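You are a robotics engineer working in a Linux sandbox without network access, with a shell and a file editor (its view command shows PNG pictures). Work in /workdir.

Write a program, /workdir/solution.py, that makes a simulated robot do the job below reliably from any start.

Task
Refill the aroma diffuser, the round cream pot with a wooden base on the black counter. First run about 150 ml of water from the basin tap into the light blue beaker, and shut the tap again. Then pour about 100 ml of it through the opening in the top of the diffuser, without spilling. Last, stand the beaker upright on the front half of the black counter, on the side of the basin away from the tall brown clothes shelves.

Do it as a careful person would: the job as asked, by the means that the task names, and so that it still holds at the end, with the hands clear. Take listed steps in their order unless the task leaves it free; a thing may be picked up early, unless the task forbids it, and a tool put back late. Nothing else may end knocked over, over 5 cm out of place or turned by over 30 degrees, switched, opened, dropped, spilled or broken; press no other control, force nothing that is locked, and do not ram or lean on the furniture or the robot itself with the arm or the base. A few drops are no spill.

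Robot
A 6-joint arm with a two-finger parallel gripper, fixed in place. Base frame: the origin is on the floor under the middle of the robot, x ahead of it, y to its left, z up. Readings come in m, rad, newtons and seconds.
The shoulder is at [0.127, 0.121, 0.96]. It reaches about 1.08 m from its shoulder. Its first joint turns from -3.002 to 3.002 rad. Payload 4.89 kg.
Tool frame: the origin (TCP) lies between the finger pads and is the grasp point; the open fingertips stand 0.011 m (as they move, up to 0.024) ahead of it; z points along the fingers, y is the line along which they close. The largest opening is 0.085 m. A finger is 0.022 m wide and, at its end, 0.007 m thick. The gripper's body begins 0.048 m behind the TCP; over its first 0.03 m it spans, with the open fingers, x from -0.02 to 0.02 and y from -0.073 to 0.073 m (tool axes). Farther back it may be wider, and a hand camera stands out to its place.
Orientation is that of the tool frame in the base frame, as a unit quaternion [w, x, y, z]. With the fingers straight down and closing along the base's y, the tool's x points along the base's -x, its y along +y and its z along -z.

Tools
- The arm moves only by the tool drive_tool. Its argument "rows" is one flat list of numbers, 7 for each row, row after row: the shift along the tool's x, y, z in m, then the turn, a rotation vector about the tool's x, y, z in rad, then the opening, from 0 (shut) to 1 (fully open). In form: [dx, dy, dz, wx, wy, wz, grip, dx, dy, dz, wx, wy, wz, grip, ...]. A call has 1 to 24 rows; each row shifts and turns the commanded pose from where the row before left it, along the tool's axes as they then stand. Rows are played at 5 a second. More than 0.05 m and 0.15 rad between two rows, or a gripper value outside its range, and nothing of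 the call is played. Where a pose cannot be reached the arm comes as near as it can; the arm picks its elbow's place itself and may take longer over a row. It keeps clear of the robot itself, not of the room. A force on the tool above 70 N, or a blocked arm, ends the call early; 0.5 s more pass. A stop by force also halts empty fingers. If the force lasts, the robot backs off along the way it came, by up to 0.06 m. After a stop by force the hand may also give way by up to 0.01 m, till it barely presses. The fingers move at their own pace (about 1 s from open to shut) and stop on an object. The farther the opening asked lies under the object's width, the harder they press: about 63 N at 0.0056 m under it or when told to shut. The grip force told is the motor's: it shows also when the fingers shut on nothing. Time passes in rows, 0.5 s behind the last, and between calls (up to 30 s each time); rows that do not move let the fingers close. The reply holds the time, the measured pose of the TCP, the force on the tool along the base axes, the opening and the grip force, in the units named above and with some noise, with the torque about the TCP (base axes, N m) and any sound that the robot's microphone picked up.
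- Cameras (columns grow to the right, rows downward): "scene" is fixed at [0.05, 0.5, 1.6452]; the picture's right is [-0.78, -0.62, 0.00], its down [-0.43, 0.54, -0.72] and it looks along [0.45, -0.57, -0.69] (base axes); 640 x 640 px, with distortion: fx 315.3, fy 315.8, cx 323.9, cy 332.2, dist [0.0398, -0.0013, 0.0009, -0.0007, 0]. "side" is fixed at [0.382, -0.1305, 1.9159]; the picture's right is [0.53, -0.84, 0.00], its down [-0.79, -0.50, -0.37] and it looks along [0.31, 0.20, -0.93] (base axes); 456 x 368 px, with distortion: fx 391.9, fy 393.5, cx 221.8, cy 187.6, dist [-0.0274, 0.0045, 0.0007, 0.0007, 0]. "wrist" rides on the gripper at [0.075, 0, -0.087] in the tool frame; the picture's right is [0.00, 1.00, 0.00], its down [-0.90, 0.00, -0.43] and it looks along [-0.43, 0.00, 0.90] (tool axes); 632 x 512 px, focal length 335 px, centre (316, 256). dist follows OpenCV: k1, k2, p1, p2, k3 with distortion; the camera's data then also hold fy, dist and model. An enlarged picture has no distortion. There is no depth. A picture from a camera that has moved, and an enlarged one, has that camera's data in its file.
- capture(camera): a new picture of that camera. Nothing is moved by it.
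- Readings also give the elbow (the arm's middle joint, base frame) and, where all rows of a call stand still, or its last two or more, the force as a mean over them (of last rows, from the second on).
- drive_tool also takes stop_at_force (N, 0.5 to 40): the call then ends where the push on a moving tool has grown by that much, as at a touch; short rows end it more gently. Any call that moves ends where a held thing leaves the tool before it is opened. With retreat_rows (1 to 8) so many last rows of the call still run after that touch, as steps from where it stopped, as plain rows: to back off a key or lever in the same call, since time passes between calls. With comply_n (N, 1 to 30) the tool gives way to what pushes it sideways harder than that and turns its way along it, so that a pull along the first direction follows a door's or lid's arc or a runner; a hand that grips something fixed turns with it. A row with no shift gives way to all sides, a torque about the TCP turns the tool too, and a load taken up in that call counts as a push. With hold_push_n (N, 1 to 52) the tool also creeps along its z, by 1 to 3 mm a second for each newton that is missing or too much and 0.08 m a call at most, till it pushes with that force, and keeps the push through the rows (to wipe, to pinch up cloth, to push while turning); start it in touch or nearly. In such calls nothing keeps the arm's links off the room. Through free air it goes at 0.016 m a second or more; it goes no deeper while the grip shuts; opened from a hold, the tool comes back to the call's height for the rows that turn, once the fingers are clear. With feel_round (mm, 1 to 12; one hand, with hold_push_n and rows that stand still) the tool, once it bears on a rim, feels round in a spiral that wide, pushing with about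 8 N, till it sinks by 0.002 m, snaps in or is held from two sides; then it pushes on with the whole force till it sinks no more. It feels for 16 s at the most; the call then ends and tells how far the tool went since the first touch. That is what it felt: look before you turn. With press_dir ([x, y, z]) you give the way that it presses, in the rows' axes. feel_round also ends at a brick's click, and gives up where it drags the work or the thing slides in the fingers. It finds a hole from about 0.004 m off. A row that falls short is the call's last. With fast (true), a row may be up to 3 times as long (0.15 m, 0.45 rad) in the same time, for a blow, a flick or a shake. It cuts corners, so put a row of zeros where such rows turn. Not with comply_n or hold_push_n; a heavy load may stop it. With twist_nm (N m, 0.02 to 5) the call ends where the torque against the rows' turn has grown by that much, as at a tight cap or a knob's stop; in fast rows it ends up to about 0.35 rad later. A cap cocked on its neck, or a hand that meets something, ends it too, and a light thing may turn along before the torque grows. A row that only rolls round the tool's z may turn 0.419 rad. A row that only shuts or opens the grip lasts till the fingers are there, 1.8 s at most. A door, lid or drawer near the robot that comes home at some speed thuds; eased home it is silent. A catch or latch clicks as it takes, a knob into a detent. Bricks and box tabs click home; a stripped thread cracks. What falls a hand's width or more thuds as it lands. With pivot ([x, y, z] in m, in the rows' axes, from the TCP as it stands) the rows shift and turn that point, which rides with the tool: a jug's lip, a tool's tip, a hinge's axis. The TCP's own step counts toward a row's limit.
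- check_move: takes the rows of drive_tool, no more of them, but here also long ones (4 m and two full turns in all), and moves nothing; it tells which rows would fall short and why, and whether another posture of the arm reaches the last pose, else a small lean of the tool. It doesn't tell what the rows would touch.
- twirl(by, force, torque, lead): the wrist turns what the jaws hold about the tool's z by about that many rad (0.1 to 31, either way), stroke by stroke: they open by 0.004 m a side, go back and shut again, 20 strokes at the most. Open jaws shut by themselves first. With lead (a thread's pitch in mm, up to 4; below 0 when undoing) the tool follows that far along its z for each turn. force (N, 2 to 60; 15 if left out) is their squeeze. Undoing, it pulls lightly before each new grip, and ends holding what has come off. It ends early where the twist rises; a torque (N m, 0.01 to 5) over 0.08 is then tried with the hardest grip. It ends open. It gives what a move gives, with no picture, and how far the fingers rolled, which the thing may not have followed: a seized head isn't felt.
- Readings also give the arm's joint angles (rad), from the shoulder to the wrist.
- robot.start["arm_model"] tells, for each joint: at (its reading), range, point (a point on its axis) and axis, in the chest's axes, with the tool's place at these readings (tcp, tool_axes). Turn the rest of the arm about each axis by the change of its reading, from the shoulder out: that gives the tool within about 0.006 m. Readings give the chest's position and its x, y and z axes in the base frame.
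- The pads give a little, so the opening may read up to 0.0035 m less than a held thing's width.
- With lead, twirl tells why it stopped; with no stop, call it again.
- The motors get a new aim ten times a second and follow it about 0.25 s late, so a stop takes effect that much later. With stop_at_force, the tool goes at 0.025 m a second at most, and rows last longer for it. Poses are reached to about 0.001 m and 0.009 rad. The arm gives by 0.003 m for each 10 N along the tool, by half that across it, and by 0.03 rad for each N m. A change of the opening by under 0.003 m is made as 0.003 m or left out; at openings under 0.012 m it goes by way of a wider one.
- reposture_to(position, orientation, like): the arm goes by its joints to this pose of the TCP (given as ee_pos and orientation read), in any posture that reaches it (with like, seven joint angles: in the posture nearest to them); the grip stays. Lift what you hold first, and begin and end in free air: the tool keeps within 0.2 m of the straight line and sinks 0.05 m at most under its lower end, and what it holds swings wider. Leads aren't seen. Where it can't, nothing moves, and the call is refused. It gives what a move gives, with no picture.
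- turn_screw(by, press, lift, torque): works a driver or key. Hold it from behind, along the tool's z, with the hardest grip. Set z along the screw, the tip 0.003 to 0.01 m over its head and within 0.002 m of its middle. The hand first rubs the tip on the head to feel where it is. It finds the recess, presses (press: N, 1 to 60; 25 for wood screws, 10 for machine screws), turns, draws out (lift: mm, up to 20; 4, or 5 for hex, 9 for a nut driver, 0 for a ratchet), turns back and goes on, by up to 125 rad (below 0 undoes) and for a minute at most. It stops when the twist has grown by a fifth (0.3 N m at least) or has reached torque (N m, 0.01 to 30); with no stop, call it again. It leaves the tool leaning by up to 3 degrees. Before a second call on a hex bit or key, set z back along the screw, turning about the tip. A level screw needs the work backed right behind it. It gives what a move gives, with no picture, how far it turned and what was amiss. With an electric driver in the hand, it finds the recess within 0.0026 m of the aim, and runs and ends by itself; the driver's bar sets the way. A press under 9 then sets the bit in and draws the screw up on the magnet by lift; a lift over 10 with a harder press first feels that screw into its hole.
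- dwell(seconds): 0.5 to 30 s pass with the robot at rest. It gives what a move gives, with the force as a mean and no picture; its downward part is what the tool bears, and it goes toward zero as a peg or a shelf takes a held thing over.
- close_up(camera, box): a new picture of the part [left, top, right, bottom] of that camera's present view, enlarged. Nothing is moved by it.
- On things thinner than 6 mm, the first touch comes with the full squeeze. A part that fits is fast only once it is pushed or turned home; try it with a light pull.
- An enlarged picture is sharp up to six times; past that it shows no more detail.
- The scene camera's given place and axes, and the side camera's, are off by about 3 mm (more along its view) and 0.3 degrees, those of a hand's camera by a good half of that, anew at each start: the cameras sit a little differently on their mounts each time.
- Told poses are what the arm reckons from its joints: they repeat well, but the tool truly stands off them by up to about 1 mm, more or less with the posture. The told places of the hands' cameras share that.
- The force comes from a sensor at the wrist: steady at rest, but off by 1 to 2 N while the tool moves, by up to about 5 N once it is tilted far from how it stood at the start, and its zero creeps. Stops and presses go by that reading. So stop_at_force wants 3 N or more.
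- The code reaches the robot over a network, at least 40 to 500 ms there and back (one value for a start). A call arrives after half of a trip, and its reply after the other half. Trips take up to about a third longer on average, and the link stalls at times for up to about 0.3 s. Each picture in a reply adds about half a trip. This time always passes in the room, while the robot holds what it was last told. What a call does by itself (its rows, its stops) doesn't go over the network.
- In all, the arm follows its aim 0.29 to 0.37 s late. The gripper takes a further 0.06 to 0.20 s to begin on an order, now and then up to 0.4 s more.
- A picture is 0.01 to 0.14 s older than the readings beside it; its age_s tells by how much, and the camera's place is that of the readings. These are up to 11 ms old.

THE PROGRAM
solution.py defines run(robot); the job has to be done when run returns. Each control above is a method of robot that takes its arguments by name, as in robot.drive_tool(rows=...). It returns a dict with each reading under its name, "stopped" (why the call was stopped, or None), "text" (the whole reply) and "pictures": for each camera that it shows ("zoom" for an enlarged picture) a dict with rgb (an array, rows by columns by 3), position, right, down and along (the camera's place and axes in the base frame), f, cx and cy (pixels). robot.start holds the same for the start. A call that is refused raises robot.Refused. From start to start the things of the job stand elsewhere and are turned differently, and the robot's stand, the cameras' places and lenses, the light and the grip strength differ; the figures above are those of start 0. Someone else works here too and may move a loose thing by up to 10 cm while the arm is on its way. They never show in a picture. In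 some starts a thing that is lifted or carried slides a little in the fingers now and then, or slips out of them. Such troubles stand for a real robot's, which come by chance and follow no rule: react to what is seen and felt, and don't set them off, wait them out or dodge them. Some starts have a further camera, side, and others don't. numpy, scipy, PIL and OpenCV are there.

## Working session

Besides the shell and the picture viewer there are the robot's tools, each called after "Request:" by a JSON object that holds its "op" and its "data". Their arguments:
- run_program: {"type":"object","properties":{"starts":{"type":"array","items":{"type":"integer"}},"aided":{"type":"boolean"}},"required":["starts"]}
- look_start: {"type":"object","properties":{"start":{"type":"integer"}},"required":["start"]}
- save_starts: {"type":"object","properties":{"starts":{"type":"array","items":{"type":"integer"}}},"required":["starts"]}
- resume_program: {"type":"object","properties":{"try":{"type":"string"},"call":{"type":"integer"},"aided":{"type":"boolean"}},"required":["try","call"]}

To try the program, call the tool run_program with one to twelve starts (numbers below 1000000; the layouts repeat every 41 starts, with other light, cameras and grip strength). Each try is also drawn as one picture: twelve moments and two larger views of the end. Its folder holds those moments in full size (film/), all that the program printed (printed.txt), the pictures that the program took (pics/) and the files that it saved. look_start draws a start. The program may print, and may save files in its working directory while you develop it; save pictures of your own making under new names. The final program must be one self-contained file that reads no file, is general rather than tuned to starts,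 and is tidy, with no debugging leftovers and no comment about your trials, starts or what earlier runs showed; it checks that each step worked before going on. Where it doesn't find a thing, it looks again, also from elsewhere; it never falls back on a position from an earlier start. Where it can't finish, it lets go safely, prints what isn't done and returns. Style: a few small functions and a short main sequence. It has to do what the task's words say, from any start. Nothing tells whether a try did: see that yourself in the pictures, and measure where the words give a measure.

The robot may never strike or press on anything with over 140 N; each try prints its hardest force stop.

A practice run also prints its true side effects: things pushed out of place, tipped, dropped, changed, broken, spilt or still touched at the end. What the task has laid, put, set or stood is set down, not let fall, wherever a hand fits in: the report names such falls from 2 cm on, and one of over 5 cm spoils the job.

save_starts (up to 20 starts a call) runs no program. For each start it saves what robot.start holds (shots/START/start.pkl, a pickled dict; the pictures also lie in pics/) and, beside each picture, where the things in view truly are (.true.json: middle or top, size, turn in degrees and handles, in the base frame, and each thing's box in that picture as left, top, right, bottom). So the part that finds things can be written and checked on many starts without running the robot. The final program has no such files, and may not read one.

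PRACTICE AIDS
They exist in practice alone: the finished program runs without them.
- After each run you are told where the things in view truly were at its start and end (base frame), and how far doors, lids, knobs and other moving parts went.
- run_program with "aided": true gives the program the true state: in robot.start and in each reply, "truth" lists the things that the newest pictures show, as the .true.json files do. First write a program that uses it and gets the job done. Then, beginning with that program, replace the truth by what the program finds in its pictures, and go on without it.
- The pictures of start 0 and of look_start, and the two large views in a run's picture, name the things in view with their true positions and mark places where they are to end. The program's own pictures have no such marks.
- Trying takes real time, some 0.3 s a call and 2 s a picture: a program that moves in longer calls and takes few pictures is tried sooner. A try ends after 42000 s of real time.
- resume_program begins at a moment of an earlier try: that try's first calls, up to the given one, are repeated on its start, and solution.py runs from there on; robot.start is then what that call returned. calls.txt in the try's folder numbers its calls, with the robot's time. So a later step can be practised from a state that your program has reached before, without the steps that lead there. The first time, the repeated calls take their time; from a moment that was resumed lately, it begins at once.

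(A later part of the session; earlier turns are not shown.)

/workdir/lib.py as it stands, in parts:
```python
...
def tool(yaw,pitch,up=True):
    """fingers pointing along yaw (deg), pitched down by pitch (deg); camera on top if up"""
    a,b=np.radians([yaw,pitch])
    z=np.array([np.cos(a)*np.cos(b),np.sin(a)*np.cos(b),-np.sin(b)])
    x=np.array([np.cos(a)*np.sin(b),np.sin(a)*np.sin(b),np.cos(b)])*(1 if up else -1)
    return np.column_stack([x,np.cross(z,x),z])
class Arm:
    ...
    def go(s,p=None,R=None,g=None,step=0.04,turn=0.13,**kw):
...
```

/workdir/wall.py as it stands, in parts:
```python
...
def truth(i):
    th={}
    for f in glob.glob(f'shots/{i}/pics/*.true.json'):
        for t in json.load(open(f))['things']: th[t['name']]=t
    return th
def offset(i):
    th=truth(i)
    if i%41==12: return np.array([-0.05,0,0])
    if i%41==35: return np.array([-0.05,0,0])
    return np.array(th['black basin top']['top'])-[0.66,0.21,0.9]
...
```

View /workdir/view/a.png

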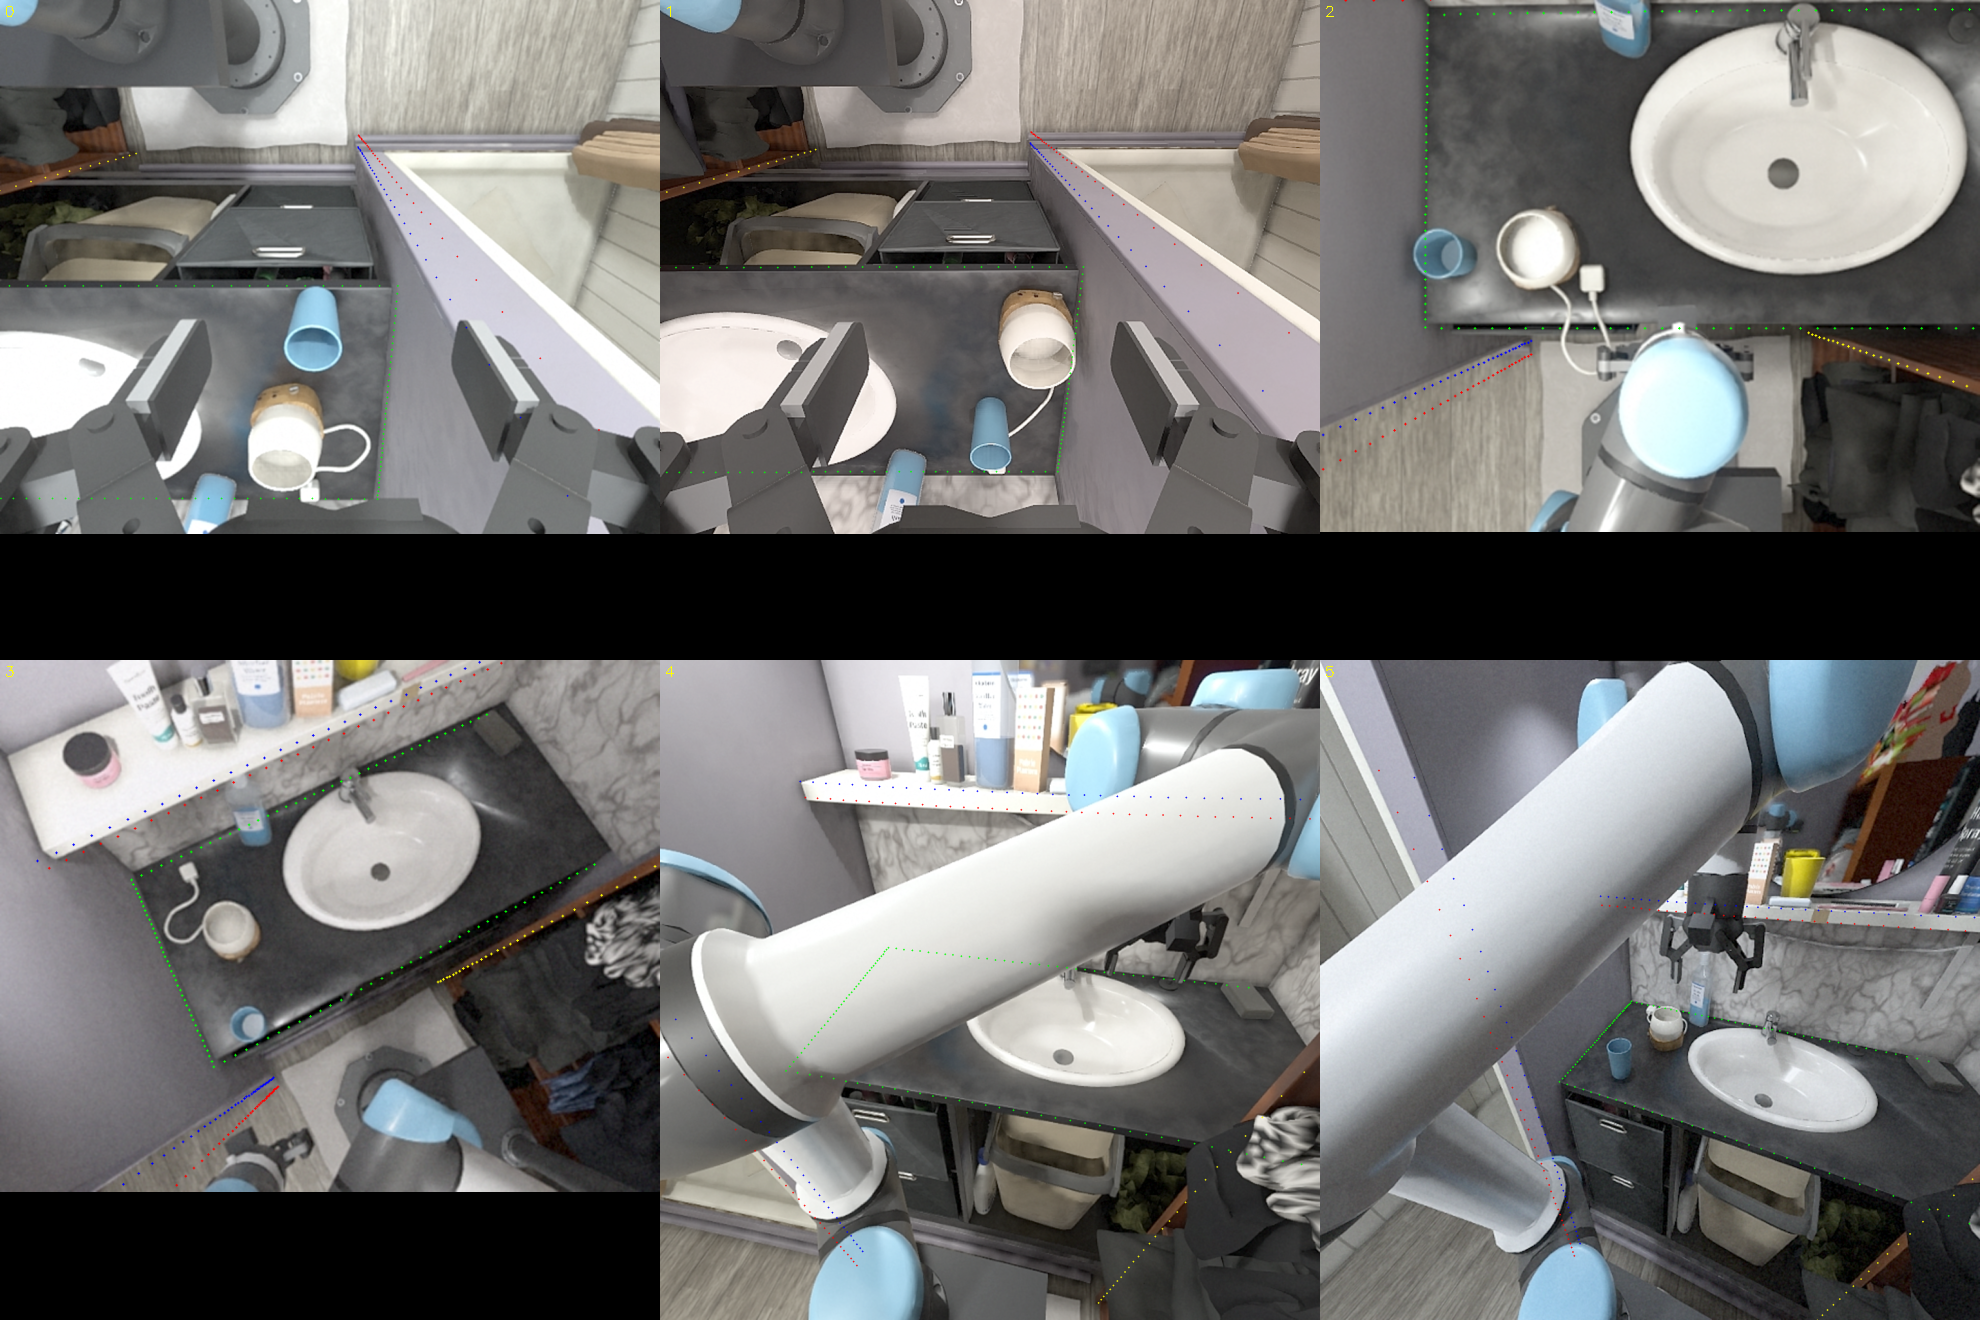

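```bash
cd /workdir; cat > plan0.py <<'E'
import numpy as np
from scipy.spatial.transform import Rotation as Rot
from lib import tool
from wall import truth, offset
UP=np.array([0,0,1.])
def dot(a,b): return (a*b).sum(-1)
def unit(v): return v/np.linalg.norm(v,axis=-1,keepdims=True)
def ik(p,R):
    z=R[...,2]; w2=p-0.242*z; d=w2[...,:2]-[0.06,0]
    q1=np.arctan2(d[...,1],d[...,0])-np.arcsin(np.clip(0.134/np.linalg.norm(d,axis=-1),-1,1))
    out=np.stack([np.cos(q1),np.sin(q1),0*q1],-1); left=np.cross(UP,out)
    n=unit(np.cross(z,left)); w1=w2-0.1*n
    sh=np.array([0.06,0,0.96]); r,h=dot(w1-sh,out),w1[...,2]-0.96
    q3=np.arccos(np.clip((r*r+h*h-0.425**2-0.392**2)/(2*0.425*0.392),-1,1))
    q2=np.arctan2(r,h)-np.arctan2(0.392*np.sin(q3),0.425+0.392*np.cos(q3))
    q4=(q2+q3+np.pi/2-np.arctan2(dot(n,out),n[...,2])+1.3)%(2*np.pi)-1.3
    q5=np.arccos(dot(z,left)); q6=np.arctan2(dot(n,R[...,1]),-dot(n,R[...,0]))
    elbow=sh+0.425*(np.sin(q2)[...,None]*out+np.cos(q2)[...,None]*UP)
    chain=np.stack([w2,w1,w1-0.14*left,elbow,elbow+0.15*left,sh+0.14*left],-2)
    return np.stack([q1,q2,q3,q4,q5,q6],-1),chain
HAND=np.array([[0,s*y,z,r] for s in(1,-1) for y,z,r in[(.046,.003,.012),(.048,-.018,.013),(.055,-.04,.018),(.06,-.065,.016),(.06,-.085,.016),(.015,-.068,.025)]]+
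 [[0,0,z,r] for z,r in[(-.115,.042),(-.145,.042),(-.175,.043),(-.21,.046),(-.26,.048)]]+[[.081,0,-.098,.021],[-.04,0,-.092,.022]])
def spheres(p,R):
    q,ch=ik(p,R)
    P=[p[...,None,:]+np.einsum('...ij,kj->...ki',R,HAND[:,:3])]; r=[HAND[:,3]]
    for k,(n,rad) in enumerate([(3,.048),(4,.048),(8,.047),(3,.062),(6,.058)]):
        t=np.linspace(0,1,n)[:,None]; P.append(ch[...,k,None,:]*(1-t)+ch[...,k+1,None,:]*t); r.append(np.full(n,rad))
    return q,np.concatenate(P,-2),np.concatenate(r)
BOX=np.array([[.485,9,-9,9,-9,.905],[.375,9,.392,9,-9,9],[1.0,9,-9,9,-9,9],[.825,9,-9,9,1.345,9],[-9,.43,-9,-.40,-9,9]])
def room(P,off,posts):
    Q=P-off; d=np.full(P.shape[:-1],9.)
    for b in BOX:
        e=np.maximum(b[::2]-Q,Q-b[1::2]); d=np.minimum(d,np.linalg.norm(np.maximum(e,0),axis=-1)+np.minimum(e.max(-1),0))
    for x,y,r,top in list(posts)+[(.955+off[0],.055+off[1],.042,1.2),(.9+off[0],-.212+off[1],.08,1.05)]:
        e=np.stack([np.hypot(P[...,0]-x,P[...,1]-y)-r,P[...,2]-top],-1); d=np.minimum(d,np.linalg.norm(np.maximum(e,0),axis=-1)+np.minimum(e.max(-1),0))
    return d
LO=np.array([-2.9,-1.6,.25,-1.05,.3,-2.95]);HI=np.array([2.9,1.9,2.7,4.65,2.84,2.95])
def clear(p,R,off,posts,skip=0):
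    q,P,r=spheres(p,R); d=(room(P,off,posts)-r)
    ok=((q>LO)&(q<HI)).all(-1)
    return np.where(ok,d.min(-1),-1),q
def layouts():
    for i in range(41):
        th=truth(i); yield i,np.array(th['water beaker']['centre']),np.array(th['aroma diffuser']['centre']),offset(i)
def dposts(D): return [(D[0],D[1],.06,.985),(D[0],D[1],.048,1.02)]
if __name__=='__main__':
    print(ik(np.array([0.68,-0.05,1.10]),tool(-40,45,False))[0], '[-0.152, 0.113, 0.0, 1.925, 2.749, 1.946, 0.398]')
    yaws=np.arange(-180,180,10)
    for i,B,D,off in layouts():
        s=f'{i:2d} B{np.round(B-off,3)[:2]} D{np.round(D-off,3)[:2]} d={np.linalg.norm((B-D)[:2]):.3f} '
        for pitch in (50,60,75,90):
            R=np.array([tool(y,pitch,False) for y in yaws]); g=np.array([B[0],B[1],.988])
            c=np.min([clear(g+0*R[...,2]+dv,R,off,dposts(D))[0] for dv in (0,-.04*R[...,2],-.08*R[...,2],np.array([0,0,.07]),np.array([0,0,.14]))],0)
            k=np.argmax(np.minimum(c,0.03)-1e-5*abs(yaws)); s+=f' | {pitch}: {yaws[k]:4d} {c[k]*1000:3.0f}'
        print(s)
E
python3 plan0.py
```

```text
[-0.1534107   0.11277963  1.92414602  2.74447237  1.94594217  0.40475658] [-0.152, 0.113, 0.0, 1.925, 2.749, 1.946, 0.398]
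 0 B[0.632 0.334] D[0.785 0.111] d=0.270  | 50:   80  36 | 60:   80  37 | 75:   70  22 | 90:   50   3
 1 B[0.627 0.347] D[0.779 0.3  ] d=0.159  | 50:   90  31 | 60:   90  32 | 75:   70   9 | 90:   50 -10
 2 B[0.619 0.224] D[0.8   0.147] d=0.197  | 50:    0  69 | 60:    0  68 | 75:    0  68 | 90:    0  68
 3 B[0.54  0.299] D[0.727 0.184] d=0.220  | 50:   20  32 | 60:   20  30 | 75:   30  33 | 90:   40  31
 4 B[0.591 0.225] D[0.792 0.14 ] d=0.218  | 50:    0  69 | 60:    0  68 | 75:    0  68 | 90:    0  68
 5 B[0.532 0.309] D[0.723 0.228] d=0.207  | 50:   30  30 | 60:   40  35 | 75:   50  38 | 90:   50  28
 6 B[0.616 0.243] D[0.778 0.137] d=0.194  | 50:    0  69 | 60:    0  68 | 75:    0  68 | 90:    0  68
 7 B[0.615 0.266] D[0.768 0.151] d=0.191  | 50:    0  50 | 60:    0  50 | 75:    0  50 | 90:    0  50
 8 B[0.517 0.268] D[0.738 0.217] d=0.227  | 50:    0  48 | 60:    0  48 | 75:    0  48 | 90:    0  48
 9 B[0.534 0.266] D[0.735 0.109] d=0.255  | 50:    0  50 | 60:    0  50 | 75:    0  50 | 90:    0  50
10 B[0.663 0.304] D[0.574 0.12 ] d=0.204  | 50:   30  35 | 60:   30  32 | 75:   40  35 | 90:   50  33
11 B[0.801 0.237] D[0.582 0.311] d=0.231  | 50:    0  36 | 60:    0  56 | 75:    0  34 | 90:    0 -24
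12 B[0.599 0.328] D[0.608 0.188] d=0.140  | 50:  130  14 | 60:   50  21 | 75:   60  27 | 90:   50   9
13 B[0.606 0.075] D[0.752 0.263] d=0.238  | 50:    0  69 | 60:    0  68 | 75:    0  68 | 90:    0  68
14 B[0.594 0.291] D[0.757 0.153] d=0.214  | 50:   10  33 | 60:   10  32 | 75:   20  34 | 90:  -30  33
15 B[0.575 0.33 ] D[0.667 0.196] d=0.163  | 50:   80  31 | 60:   70  33 | 75:   70  26 | 90:   50   7
16 B[0.577 0.096] D[0.798 0.26 ] d=0.275  | 50:    0  69 | 60:    0  68 | 75:    0  68 | 90:    0  68
17 B[0.633 0.309] D[0.643 0.094] d=0.215  | 50:   30  30 | 60:   40  35 | 75:   50  38 | 90:   50  28
18 B[0.569 0.07 ] D[0.63  0.299] d=0.237  | 50:    0  69 | 60:    0  68 | 75:    0  68 | 90:    0  68
19 B[0.634 0.271] D[0.772 0.262] d=0.138  | 50:    0  45 | 60:    0  45 | 75:    0  45 | 90:    0  45
20 B[0.773 0.131] D[0.718 0.301] d=0.179  | 50:    0  49 | 60:    0  53 | 75:    0  58 | 90:    0   4
21 B[0.531 0.146] D[0.804 0.173] d=0.274  | 50:    0  69 | 60:    0  68 | 75:    0  68 | 90:    0  68
22 B[0.566 0.261] D[0.774 0.201] d=0.216  | 50:    0  55 | 60:    0  55 | 75:    0  55 | 90:    0  55
23 B[0.533 0.09 ] D[0.744 0.281] d=0.285  | 50:    0  69 | 60:    0  68 | 75:    0  68 | 90:    0  68
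24 B[0.571 0.214] D[0.71  0.209] d=0.139  | 50:    0  69 | 60:    0  68 | 75:    0  68 | 90:    0  57
25 B[0.614 0.314] D[0.79  0.157] d=0.236  | 50:   50  35 | 60:   50  35 | 75:   50  33 | 90:   50  23
26 B[0.593 0.257] D[0.74 0.23] d=0.149  | 50:    0  59 | 60:    0  59 | 75:    0  59 | 90:    0  59
27 B[0.571 0.295] D[0.741 0.273] d=0.171  | 50:   20  36 | 60:   20  34 | 75:   20  30 | 90:   40  35
28 B[0.547 0.283] D[0.652 0.095] d=0.215  | 50:    0  33 | 60:    0  33 | 75:    0  33 | 90:    0  33
29 B[0.745 0.248] D[0.566 0.276] d=0.181  | 50:   30  40 | 60:   30  48 | 75:    0  32 | 90:    0  32
30 B[0.553 0.081] D[0.725 0.193] d=0.205  | 50:    0  69 | 60:    0  68 | 75:    0  68 | 90:    0  68
31 B[0.591 0.083] D[0.728 0.311] d=0.266  | 50:    0  69 | 60:    0  68 | 75:    0  68 | 90:    0  68
32 B[0.646 0.159] D[0.594 0.321] d=0.170  | 50:    0  41 | 60:    0  45 | 75:    0  49 | 90:    0  53
33 B[0.553 0.273] D[0.802 0.117] d=0.294  | 50:    0  43 | 60:    0  43 | 75:    0  43 | 90:    0  43
34 B[0.532 0.264] D[0.753 0.27 ] d=0.221  | 50:    0  52 | 60:    0  52 | 75:    0  52 | 90:    0  52
35 B[0.591 0.286] D[0.755 0.247] d=0.169  | 50:    0  30 | 60:    0  30 | 75:    0  30 | 90:    0  30
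36 B[0.556 0.348] D[0.791 0.219] d=0.268  | 50:   90  30 | 60:   90  30 | 75:   70   8 | 90:   50 -11
37 B[0.642 0.098] D[0.719 0.24 ] d=0.162  | 50:    0  50 | 60:    0  50 | 75:    0  51 | 90:    0  51
38 B[0.573 0.307] D[0.778 0.108] d=0.286  | 50:   30  32 | 60:   40  37 | 75:   40  32 | 90:   50  30
39 B[0.55  0.132] D[0.635 0.28 ] d=0.171  | 50:    0  60 | 60:    0  60 | 75:    0  60 | 90:    0  60
40 B[0.633 0.174] D[0.757 0.224] d=0.134  | 50:    0  50 | 60:    0  51 | 75:    0  51 | 90:    0  52
```

```bash
cd /workdir; cat > plan1.py <<'E'
from plan0 import *
import sys
def pour_poses(D,phi,psi,pitch,tilts,depth=0.022):
    f=np.array([np.cos(phi),np.sin(phi),0]); ax=np.cross(UP,f)
    R0=tool(np.degrees(phi)+psi,pitch,False)
    Q=Rot.from_rotvec(np.radians(tilts)[:,None]*ax).as_matrix()
    lip=np.array([D[0],D[1],1.02])-0.012*f+np.interp(tilts,[0,30,50,75],[0.13,0.085,0.04,0.025])[:,None]*UP
    p=lip+Q@(-0.036*f-depth*UP)
    return p,Q@R0
tilts=np.arange(0,81,10.)
phis=np.arange(-180,180,15)
for pitch in (50,60):
  for psi in (0,-30,30,-60,60,-90,90):
    res=[]
    for i,B,D,off in layouts():
        cs=[]
        for phi in phis:
            p,R=pour_poses(D,np.radians(phi),psi,pitch,tilts)
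            c,q=clear(p,R,off,dposts(D))
            cs.append(c.min() if np.abs(np.diff(q,axis=0)).max()<0.8 else -1)
        k=np.argmax(np.minimum(cs,0.03)-1e-5*abs(phis)); res.append((int(cs[k]*1000),int(phis[k]),i))
    print(pitch,psi,sorted(res)[:8])
    if psi==0: print([r[1] for r in res])
E
python3 plan1.py
```

```text
50 0 [(-47, 120, 34), (-25, -15, 1), (-23, -30, 16), (-21, -15, 13), (-20, 75, 21), (-18, -75, 33), (-17, -75, 2), (-16, 0, 31)]
[-90, -15, -75, 75, -75, 45, 90, 90, 60, 75, 0, 0, 0, -15, 90, -30, -30, 0, 0, 45, 0, 75, 90, -15, 60, 75, 45, -15, 0, 0, 75, 0, 0, -75, 120, 45, 90, 45, -90, 0, 75]
50 -30 [(-27, 120, 1), (-21, 105, 16), (-21, 135, 31), (-13, 120, 19), (-13, 135, 20), (-8, 120, 23), (0, 120, 27), (1, 120, 35)]
50 30 [(0, -15, 1), (4, -15, 31), (6, -45, 16), (14, -15, 20), (19, -60, 2), (19, -60, 21), (19, -60, 33), (19, -45, 0)]
50 -60 [(3, 0, 9), (3, 0, 10), (3, 0, 12), (3, 0, 15), (3, 0, 17), (3, 0, 28), (3, 15, 4), (3, 15, 7)]
50 60 [(3, -30, 0), (3, -30, 16), (3, -30, 19), (3, -30, 21), (3, -30, 22), (3, -30, 36), (3, -15, 2), (3, -15, 3)]
50 -90 [(-10, -45, 12), (-10, -45, 15), (-10, 0, 9), (-10, 0, 10), (-10, 0, 17), (-10, 0, 28), (-10, 15, 7), (-10, 30, 33)]
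50 90 [(-10, -30, 0), (-10, -30, 16), (-10, -30, 19), (-10, -30, 36), (-10, -15, 1), (-10, -15, 2), (-10, -15, 4), (-10, -15, 5)]
60 0 [(-51, -45, 34), (-41, -45, 16), (-29, -60, 36), (-26, -30, 23), (-23, -15, 1), (-20, -45, 21), (-20, -45, 33), (-19, -60, 2)]
[-75, -15, -60, 60, -75, -30, -90, -90, -45, -75, 0, 0, 0, -30, 90, -15, -45, 0, 0, -30, -15, -45, 60, -30, 45, -75, -30, -15, 0, 0, -45, -15, 0, -45, -45, -30, -60, -30, -90, 0, -45]
60 -30 [(-56, 135, 1), (-45, 120, 16), (-35, 135, 31), (-34, 120, 34), (-34, 135, 23), (-27, 120, 13), (-26, 120, 19), (-21, 0, 20)]
60 30 [(-5, -15, 1), (2, -15, 31), (8, -45, 16), (10, -30, 23), (11, -30, 19), (12, -15, 20), (18, -60, 36), (18, -30, 13)]
60 -60 [(-7, 120, 16), (-3, 135, 1), (2, 135, 19), (3, 0, 9), (3, 0, 10), (3, 0, 12), (3, 0, 15), (3, 0, 17)]
60 60 [(3, -45, 16), (3, -45, 21), (3, -45, 36), (3, -30, 0), (3, -30, 2), (3, -30, 4), (3, -30, 6), (3, -30, 7)]
60 -90 [(-9, -150, 32), (-9, -135, 11), (-9, 0, 10), (-9, 0, 12), (-9, 0, 15), (-9, 0, 17), (-9, 0, 28), (-9, 15, 9)]
60 90 [(-9, -45, 0), (-9, -45, 16), (-9, -45, 36), (-9, -30, 1), (-9, -30, 2), (-9, -30, 4), (-9, -30, 8), (-9, -30, 13)]
```

```bash
cd /workdir; cat > plan2.py <<'E'
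from plan0 import *
import sys
def pour_poses(D,phi,psi,pitch,tilts,depth=0.022,lift=0.):
    f=np.array([np.cos(phi),np.sin(phi),0]); ax=np.cross(UP,f)
    R0=tool(np.degrees(phi)+psi,pitch,False)
    Q=Rot.from_rotvec(np.radians(tilts)[:,None]*ax).as_matrix()
    lip=np.array([D[0],D[1],1.02+lift])-0.012*f+np.interp(tilts,[0,30,50,75],[0.13,0.085,0.045,0.035])[:,None]*UP
    p=lip+Q@(-0.036*f-depth*UP)
    return p,Q@R0
tilts=np.arange(0,81,10.)
opts=[(phi,psi) for phi in np.arange(-180,180,15) for psi in range(-60,61,15)]
for pitch in (35,45,52,60):
  print('pitch',pitch)
  for off in ([0,0,0],[-0.1,0,0]):
    off=np.array(off)
    for y in (0.33,0.30,0.25,0.15,0.05):
        s=''
        for x in (0.55,0.65,0.75,0.80,0.85,0.90):
            D=np.array([x,y,0])+off
            pr=[pour_poses(D,np.radians(phi),psi,pitch,tilts) for phi,psi in opts]
            c,q=clear(np.array([a for a,b in pr]),np.array([b for a,b in pr]),off,dposts(D))
            c=np.where(np.abs(np.diff(q,axis=1)).max((1,2))<0.8,c.min(1),-1)
            k=np.argmax(np.minimum(c,0.025)-1e-5*np.abs(np.array(opts)).sum(1)); s+=f'{c[k]*1000:4.0f}({opts[k][0]:4d},{opts[k][1]:3d}) '
        print(off[0],y,s)
E
python3 plan2.py
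```

```text
pitch 35
0 0.33   26(  30, 30)   26(  30, 30)   19( 120,-45)   19( 120,-45)   12( 120,-60)   12( 120,-60) 
0 0.3   29(   0, 15)   29(   0, 15)   26( 120,-30)   19( -15, 45)   12( -30, 60)   12( 120,-60) 
0 0.25   47(   0,  0)   47(   0,  0)   26( -30, 30)   26( 105,-30)   19(  90,-30)   17( -45, 45) 
0 0.15   47(   0,  0)   47(   0,  0)   26( -30, 30)   26( -60, 30)   26(  75,-30)   19( -75, 45) 
0 0.05   47(   0,  0)   47(   0,  0)   26( -30, 30)   26( -60, 30)   26( -75, 30)   12( -30, 60) 
-0.1 0.33   26(  30, 30)   26(  30, 30)   19( 120,-45)   19( 120,-45)   12( 120,-60)   12( 120,-60) 
-0.1 0.3   29(   0, 15)   29(   0, 15)   26( 120,-30)   19( -15, 45)   12( -30, 60)   12( 120,-60) 
-0.1 0.25   47(   0,  0)   47(   0,  0)   26( -30, 30)   26( 105,-30)   19(  90,-30)   17( -45, 45) 
-0.1 0.15   47(   0,  0)   47(   0,  0)   26( -30, 30)   26( -60, 30)   26(  75,-30)   19( -75, 45) 
-0.1 0.05   47(   0,  0)   47(   0,  0)   26( -30, 30)   26( -60, 30)   26( -75, 30)   12( -30, 60) 
pitch 45
0 0.33   24(  30, 30)   24(  30, 30)   12( 135,-60)    3( -15, 60)  -15( 120,-60)  -19( 120,-60) 
0 0.3   28(   0, 15)   28(   0, 15)   19( -15, 45)   12( -30, 60)    6( 120,-60)   -6( -45, 60) 
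0 0.25   48(   0,  0)   32(   0,  0)   25( -30, 30)   19( -30, 45)   19( -45, 45)   12( -60, 60) 
0 0.15   48(   0,  0)   32(   0,  0)   25( -30, 30)   27( -60, 30)   19( -45, 45)   16( -75, 45) 
0 0.05   48(   0,  0)   32(   0,  0)   25( -30, 30)   27( -60, 30)   19( -45, 45)   10( -45, 60) 
-0.1 0.33   24(  30, 30)   24(  30, 30)   12(   0, 60)    9(   0, 60)    3( -15, 60)  -17( -30, 60) 
-0.1 0.3   28(   0, 15)   28(   0, 15)   19( -15, 45)   12( -30, 60)    6( 120,-60)   -6( -45, 60) 
-0.1 0.25   48(   0,  0)   32(   0,  0)   25( -30, 30)   19( -30, 45)   19( -45, 45)   12( -60, 60) 
-0.1 0.15   48(   0,  0)   32(   0,  0)   25( -30, 30)   27( -60, 30)   19( -45, 45)   16( -75, 45) 
-0.1 0.05   48(   0,  0)   32(   0,  0)   25( -30, 30)   27( -60, 30)   19( -45, 45)   10( -45, 60) 
pitch 52
0 0.33   19(  15, 45)   19(  15, 45)    7( 135,-60)  -13( 135,-60)  -37( -45, 60)  -37( -45, 60) 
0 0.3   27(   0, 15)   27(   0, 15)   19( -15, 45)   12( -30, 60)   -7( -45, 60)  -26( -45, 60) 
0 0.25   48(   0,  0)   29(   0,  0)   20( -30, 30)   19( -45, 45)   12( -60, 60)   10( -60, 60) 
0 0.15   48(   0,  0)   29(   0,  0)   31( -60, 15)   27( -60, 30)   19( -60, 45)   11( -90, 60) 
0 0.05   48(   0,  0)   29(   0,  0)   31( -60, 15)   27( -60, 30)   19( -60, 45)    2(  60,-60) 
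-0.1 0.33   19(  15, 45)   19(  15, 45)   11(   0, 60)    3( -15, 60)   -9( -15, 60)  -21( -30, 60) 
-0.1 0.3   27(   0, 15)   27(   0, 15)   19( -15, 45)   12( -30, 60)   -2( -30, 45)  -22( -45, 45) 
-0.1 0.25   48(   0,  0)   29(   0,  0)   20( -30, 30)   19( -45, 45)   12( -60, 60)   10( -60, 60) 
-0.1 0.15   48(   0,  0)   29(   0,  0)   31( -60, 15)   27( -60, 30)   19( -60, 45)   11( -90, 60) 
-0.1 0.05   48(   0,  0)   29(   0,  0)   31( -60, 15)   27( -60, 30)   19( -60, 45)    2(  60,-60) 
pitch 60
0 0.33   19(  15, 45)   16(   0, 45)  -15( 150,-60)  -27( 135,-60)  -38( -45, 60)  -56( -60, 60) 
0 0.3   26(   0, 15)   26(   0, 15)   12( -30, 60)   -8( -45, 60)  -12( -45, 60)  -26( -60, 60) 
0 0.25   48(   0,  0)   29(   0,  0)   23( -45, 30)   16( -45, 45)   12( -60, 60)  -12( -75, 60) 
0 0.15   48(   0,  0)   34(   0,  0)   28( -60, 15)   27( -75, 30)   15( -75, 45)  -12( -75, 60) 
0 0.05   48(   0,  0)   34(   0,  0)   28( -60, 15)   27( -75, 30)   15( -75, 45)  -12( -75, 60) 
-0.1 0.33   19(  15, 45)   16(   0, 45)    3( -15, 60)   -6( -15, 60)  -18( -30, 60)  -38( -45, 60) 
-0.1 0.3   26(   0, 15)   27(   0, 30)   12( -15, 60)    2( -30, 45)  -12( -45, 60)  -26( -60, 60) 
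-0.1 0.25   48(   0,  0)   26(   0,  0)   23( -45, 30)   16( -45, 45)   12( -60, 60)  -12( -75, 60) 
-0.1 0.15   48(   0,  0)   34(   0,  0)   28( -60, 15)   27( -75, 30)   15( -75, 45)  -12( -75, 60) 
-0.1 0.05   48(   0,  0)   34(   0,  0)   28( -60, 15)   27( -75, 30)   15( -75, 45)  -12( -75, 60) 
```

```bash
cd /workdir; cat > ex5.py <<'E'
UP=np.array([0,0,1.])
def T(r,name):
    for t in r.get('truth',[]):
        if t['name']==name: return t
def tr(robot,tag):
    r=robot.capture(camera='wrist'); print('TRUTH',tag,T(r,'water beaker'),T(r,'aroma diffuser'),T(r,'basin tap lever')); return r
def dw(robot,tag,s=1,n=1):
    for k in range(n):
        r=robot.dwell(seconds=s); print('WEIGH',tag,r['mean force'],r['clock'],r['text'].split('\n')[-1][:60] if 'chest' not in r['text'].split('\n')[-1] else '')
def run(robot):
    a=Arm(robot); st=robot.start
    B=np.array(T(st,'water beaker')['centre']); D=np.array(T(st,'aroma diffuser')['centre']); off=np.array(T(st,'black basin top')['top'])-[0.66,0.21,0.9]
    R=tool(0,55,False)
    hub=np.array([0.68,-0.1,1.15])+off
    piv=np.array([0.959,-0.212,0.988])+off; h=np.array([0.861,-0.212,1.027])+off
    def lever(deg):
        Q=Rot.from_rotvec([0,np.radians(deg),0]).as_matrix()
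        a.go(piv+Q@(h-piv),Q@R,turn=0.04)
    a.go(hub,R); a.go(h-0.07*R[:,2],g=0.5); a.go(h,step=0.02); a.go(g=0); lever(5); a.go(g=0.5); a.go(h-0.07*R[:,2],R); tr(robot,'open')
    a.go(hub,g=1)
    g=np.array([B[0],B[1],0.987])
    a.go(g-0.09*R[:,2]+0.03*UP); a.go(g,step=0.02); a.go(g=0.7); a.go(g+0.15*UP)
    s=np.array([0.822,-0.212,0.905])+off
    a.go(s+[-0.1,0,0.22]); a.go(s+[-0.07,0,0]); dw(robot,'before',1,3)
    a.go(s,step=0.02); print('IN',a.last['clock']); dw(robot,'fill',1,4); tr(robot,'filling'); dw(robot,'fill',1,3)
    a.go(s+[-0.07,0,0],step=0.02); print('OUT',a.last['clock']); dw(robot,'after',1,2); tr(robot,'filled')
    a.go(s+[-0.12,0,0.15],step=0.03)
    m=np.array([0.56,0.03,0.987])+off
    a.go(m+0.06*UP,step=0.03); a.go(m+0.008*UP,step=0.02); a.go(m-0.01*UP,step=0.004,stop_at_force=4); a.go(g=1); a.go(m-0.09*R[:,2]); tr(robot,'stood')
    a.go(hub,g=0.5)
    Q=Rot.from_rotvec([0,np.radians(5),0]).as_matrix()
    a.go(h-0.07*R[:,2],Q@R); a.go(piv+Q@(h-piv),step=0.02); a.go(g=0); lever(-1); a.go(g=0.5); a.go(h-0.07*R[:,2],R); tr(robot,'shut')
    a.go(hub,g=1)
    a.go(m+[0.06,0,0.13],tool(0,100,False)); tr(robot,'top')
    a.go(m+[0.0,0,0.10],tool(0,90,False)); tr(robot,'top')
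    a.go(D+[0.0,0,0.2],tool(0,90,False)); tr(robot,'top')
    R=tool(0,35,False); a.go(hub); a.go(m-0.09*R[:,2]+0.08*UP,R)
    a.go(m-0.09*R[:,2]); tr(robot,'pre'); a.go(m,step=0.02); a.go(g=0.7); tr(robot,'held'); a.go(m+0.15*UP,step=0.02)
    phi=np.radians(-45); f=np.array([np.cos(phi),np.sin(phi),0]); ax=np.cross(UP,f); R0=tool(-45+30,35,False)
    def pose(t):
        Q=Rot.from_rotvec(np.radians(t)*ax).as_matrix()
        lip=np.array([D[0],D[1],1.02])-0.012*f+np.interp(t,[0,30,50,75],[0.13,0.085,0.045,0.035])*UP
        return lip+Q@(-0.036*f-0.023*UP),Q@R0
    a.go(*pose(0),step=0.03); tr(robot,'over')
    for t in (15,30,40,45,50,55,60,65,70,75,80,85):
        a.go(*pose(t),turn=0.04,step=0.01)
        if t>=40: dw(robot,f'tilt {t}',1,3); tr(robot,t)
    for t in (70,50,30,15,0): a.go(*pose(t),turn=0.08)
    a.go(m+0.15*UP,R); a.go(m+0.008*UP,step=0.02); a.go(m-0.01*UP,step=0.004,stop_at_force=4); a.go(g=1); a.go(m-0.09*R[:,2]); a.go(m-0.09*R[:,2]+0.15*UP)
    a.go(D+[0.0,0,0.2],tool(0,90,False)); tr(robot,'top')
E
cat lib.py ex5.py > solution.py
```

```text
(no output)
```

Request:
{"op": "run_program", "data": {"starts": [2], "aided": true}}

```text
start 2: the program ran to its end; ended at 209 s after 128 calls; force stops 0; side effects: spilled 20 ml or g; something was spilt; picture: runs/008_start2/film.png
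truly, at the start (base frame, m): water beaker middle [0.569, 0.224, 0.955], turned 56.0 degrees; aroma diffuser middle [0.75, 0.147, 0.96], turned 76.0 degrees; black basin top top [0.61, 0.21, 0.9], turned -90.0 degrees; crumpled trousers middle [0.222, -0.538, 1.09], turned 180.0 degrees; crumpled t-shirt middle [0.195, -0.539, 1.465], turned 180.0 degrees
truly, at the end (base frame, m): water beaker middle [0.511, 0.029, 0.955], turned 55.0 degrees; aroma diffuser middle [0.75, 0.147, 0.96], turned 76.0 degrees; black basin top top [0.61, 0.21, 0.9], turned -90.0 degrees; mouthwash bottle middle [0.905, 0.055, 1.05], turned -115.0 degrees; aroma diffuser cord middle [0.713, 0.22, 0.915]; aroma diffuser plug middle [0.878, 0.25, 0.921], turned -91.0 degrees; travel shampoo bottle middle [0.85, 0.113, 1.431], turned -90.0 degrees; aftershave bottle middle [0.83, 0.076, 1.454], turned -110.0 degrees; toothpaste tube middle [0.87, 0.15, 1.462], turned -80.0 degrees; plaster box middle [0.818, -0.076, 1.457], turned -112.0 degrees; micellar water bottle middle [0.84, -0.004, 1.514], turned -115.0 degrees; shower hose middle [0.698, 0.526, 1.217]; tissue packet middle [0.803, -0.163, 1.397], turned -89.0 degrees; basin tap lever middle [0.881, -0.212, 1.004], turned to 0.0 degrees (shut 0.0, open 26.0); tooth mug middle [0.865, -0.178, 1.44], turned -90.0 degrees
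truly, parts that move: basin tap lever turns from 0 (shut) to 26 (open) degrees: -0 at the start, -0 to 4.9 on the way, 0 at the end; bin flap turns from 0 (shut) to 80 (open) degrees: 74 at the start, 74 to 74 on the way, 74 at the end; second pink conditioner bottle cap turns from 0 (shut) to 150 (open) degrees: -0 at the start, -0 to -0 on the way, -0 at the end
-0.0009 -0.0005  0.0047] 0.0014 F [-1.5, -0.4, -1.6] T [0.06, -0.26, 0.04] w 0.0699 53.3 q [0.07, 0.178, 0.0, 1.695, 2.424, 1.55, 0.464] t 189.6 []
go [0.7127 0.1843 1.1146] err [-0.0011 -0.0014  0.0045] 0.0046 F [-3.3, -1.2, -0.8] T [0.15, -0.4, 0.19] w 0.0699 53.1 q [0.143, 0.178, 0.0, 1.775, 2.674, 1.758, 0.396] t 191.3 []
go [0.7161 0.1809 1.127 ] err [-0.001  -0.001   0.0047] 0.0034 F [-3.1, -0.7, -0.2] T [0.1, -0.24, 0.19] w 0.0699 52.7 q [0.202, 0.22, 0.0, 1.836, 2.958, 1.95, 0.283] t 193.1 []
go [0.51  0.03  1.137] err [-0.0008  0.0001  0.0049] 0.0061 F [-2.4, -1.8, -0.8] T [0.19, -0.21, 0.26] w 0.0699 52.8 q [-0.438, -0.541, 0.0, 2.428, 2.794, 1.216, -0.264] t 195.4 []
go [0.51  0.03  0.995] err [-0.0009 -0.0004  0.0051] 0.0061 F [-2.1, -1.0, -0.2] T [0.12, -0.13, 0.16] w 0.0699 52.7 q [-0.44, -0.185, 0.0, 2.695, 3.419, 1.216, -0.265] t 198.0 []
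STOP stopped in row 5: the force on the tool changed by as much as was asked; the commanded pose now lies on the row's line, as far along as the tool got
go [0.51  0.03  0.977] err [-0.0001 -0.001   0.0144] 0.0045 F [-2.1, -0.1, 0.6] T [0.1, -0.18, 0.07] w 0.0699 52.9 q [-0.442, -0.14, 0.0, 2.705, 3.473, 1.215, -0.265] t 199.8 []
go [0.5099 0.029  0.9914] err [0.     0.     0.0001] 0.0028 F [-2.2, -0.4, -0.4] T [0.07, -0.22, 0.07] w 0.0851 0.0 q [-0.442, -0.141, 0.0, 2.705, 3.473, 1.215, -0.265] t 201.4 []
go [0.4363 0.03   1.0386] err [ 0.0217 -0.0002 -0.0147] 0.0 F [-2.4, -1.7, 0.2] T [0.19, -0.16, 0.24] w 0.0851 0.1 q [-0.574, -0.569, 0.0, 2.77, 3.074, 1.11, -0.356] t 202.9 []
go [0.4363 0.03   1.1886] err [ 0.0216  0.0013 -0.015 ] 0.0033 F [-2.4, 0.0, -0.4] T [0.04, -0.25, 0.01] w 0.0851 0.1 q [-0.567, -0.796, 0.0, 2.419, 2.494, 1.117, -0.353] t 204.8 []
STOP stopped in row 9: the arm was blocked; the commanded pose is now the measured one
go [0.75  0.147 1.16 ] err [-0.0049 -0.0061 -0.0125] 0.0426 F [0.3, -0.3, -0.5] T [0.05, 0.08, 0.05] w 0.0851 0.2 q [0.012, 0.457, 0.0, 1.002, 1.501, 1.576, 0.016] t 208.4 []
TRUTH top {'name': 'water beaker', 'centre': [0.511, 0.029, 0.955], 'size': [0.072, 0.07, 0.11], 'yaw': 55.0, 'tilt': 0, 'foot_top_z': [0.9, 1.01]} {'name': 'aroma diffuser', 'centre': [0.75, 0.147, 0.96], 'size': [0.119, 0.117, 0.12], 'yaw': 76.0, 'tilt': 0, 'foot_top_z': [0.9, 1.02]} {'name': 'basin tap lever', 'centre': [0.881, -0.212, 1.004], 'handles': [[0.819, -0.212, 1.024]], 'moves': 'turns', 'axis': [0.0, 1.0, 0.0], 'pivot': [0.909, -0.212, 0.988], 'now': 0.0, 'shut_open': [0.0, 26.0]}
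```

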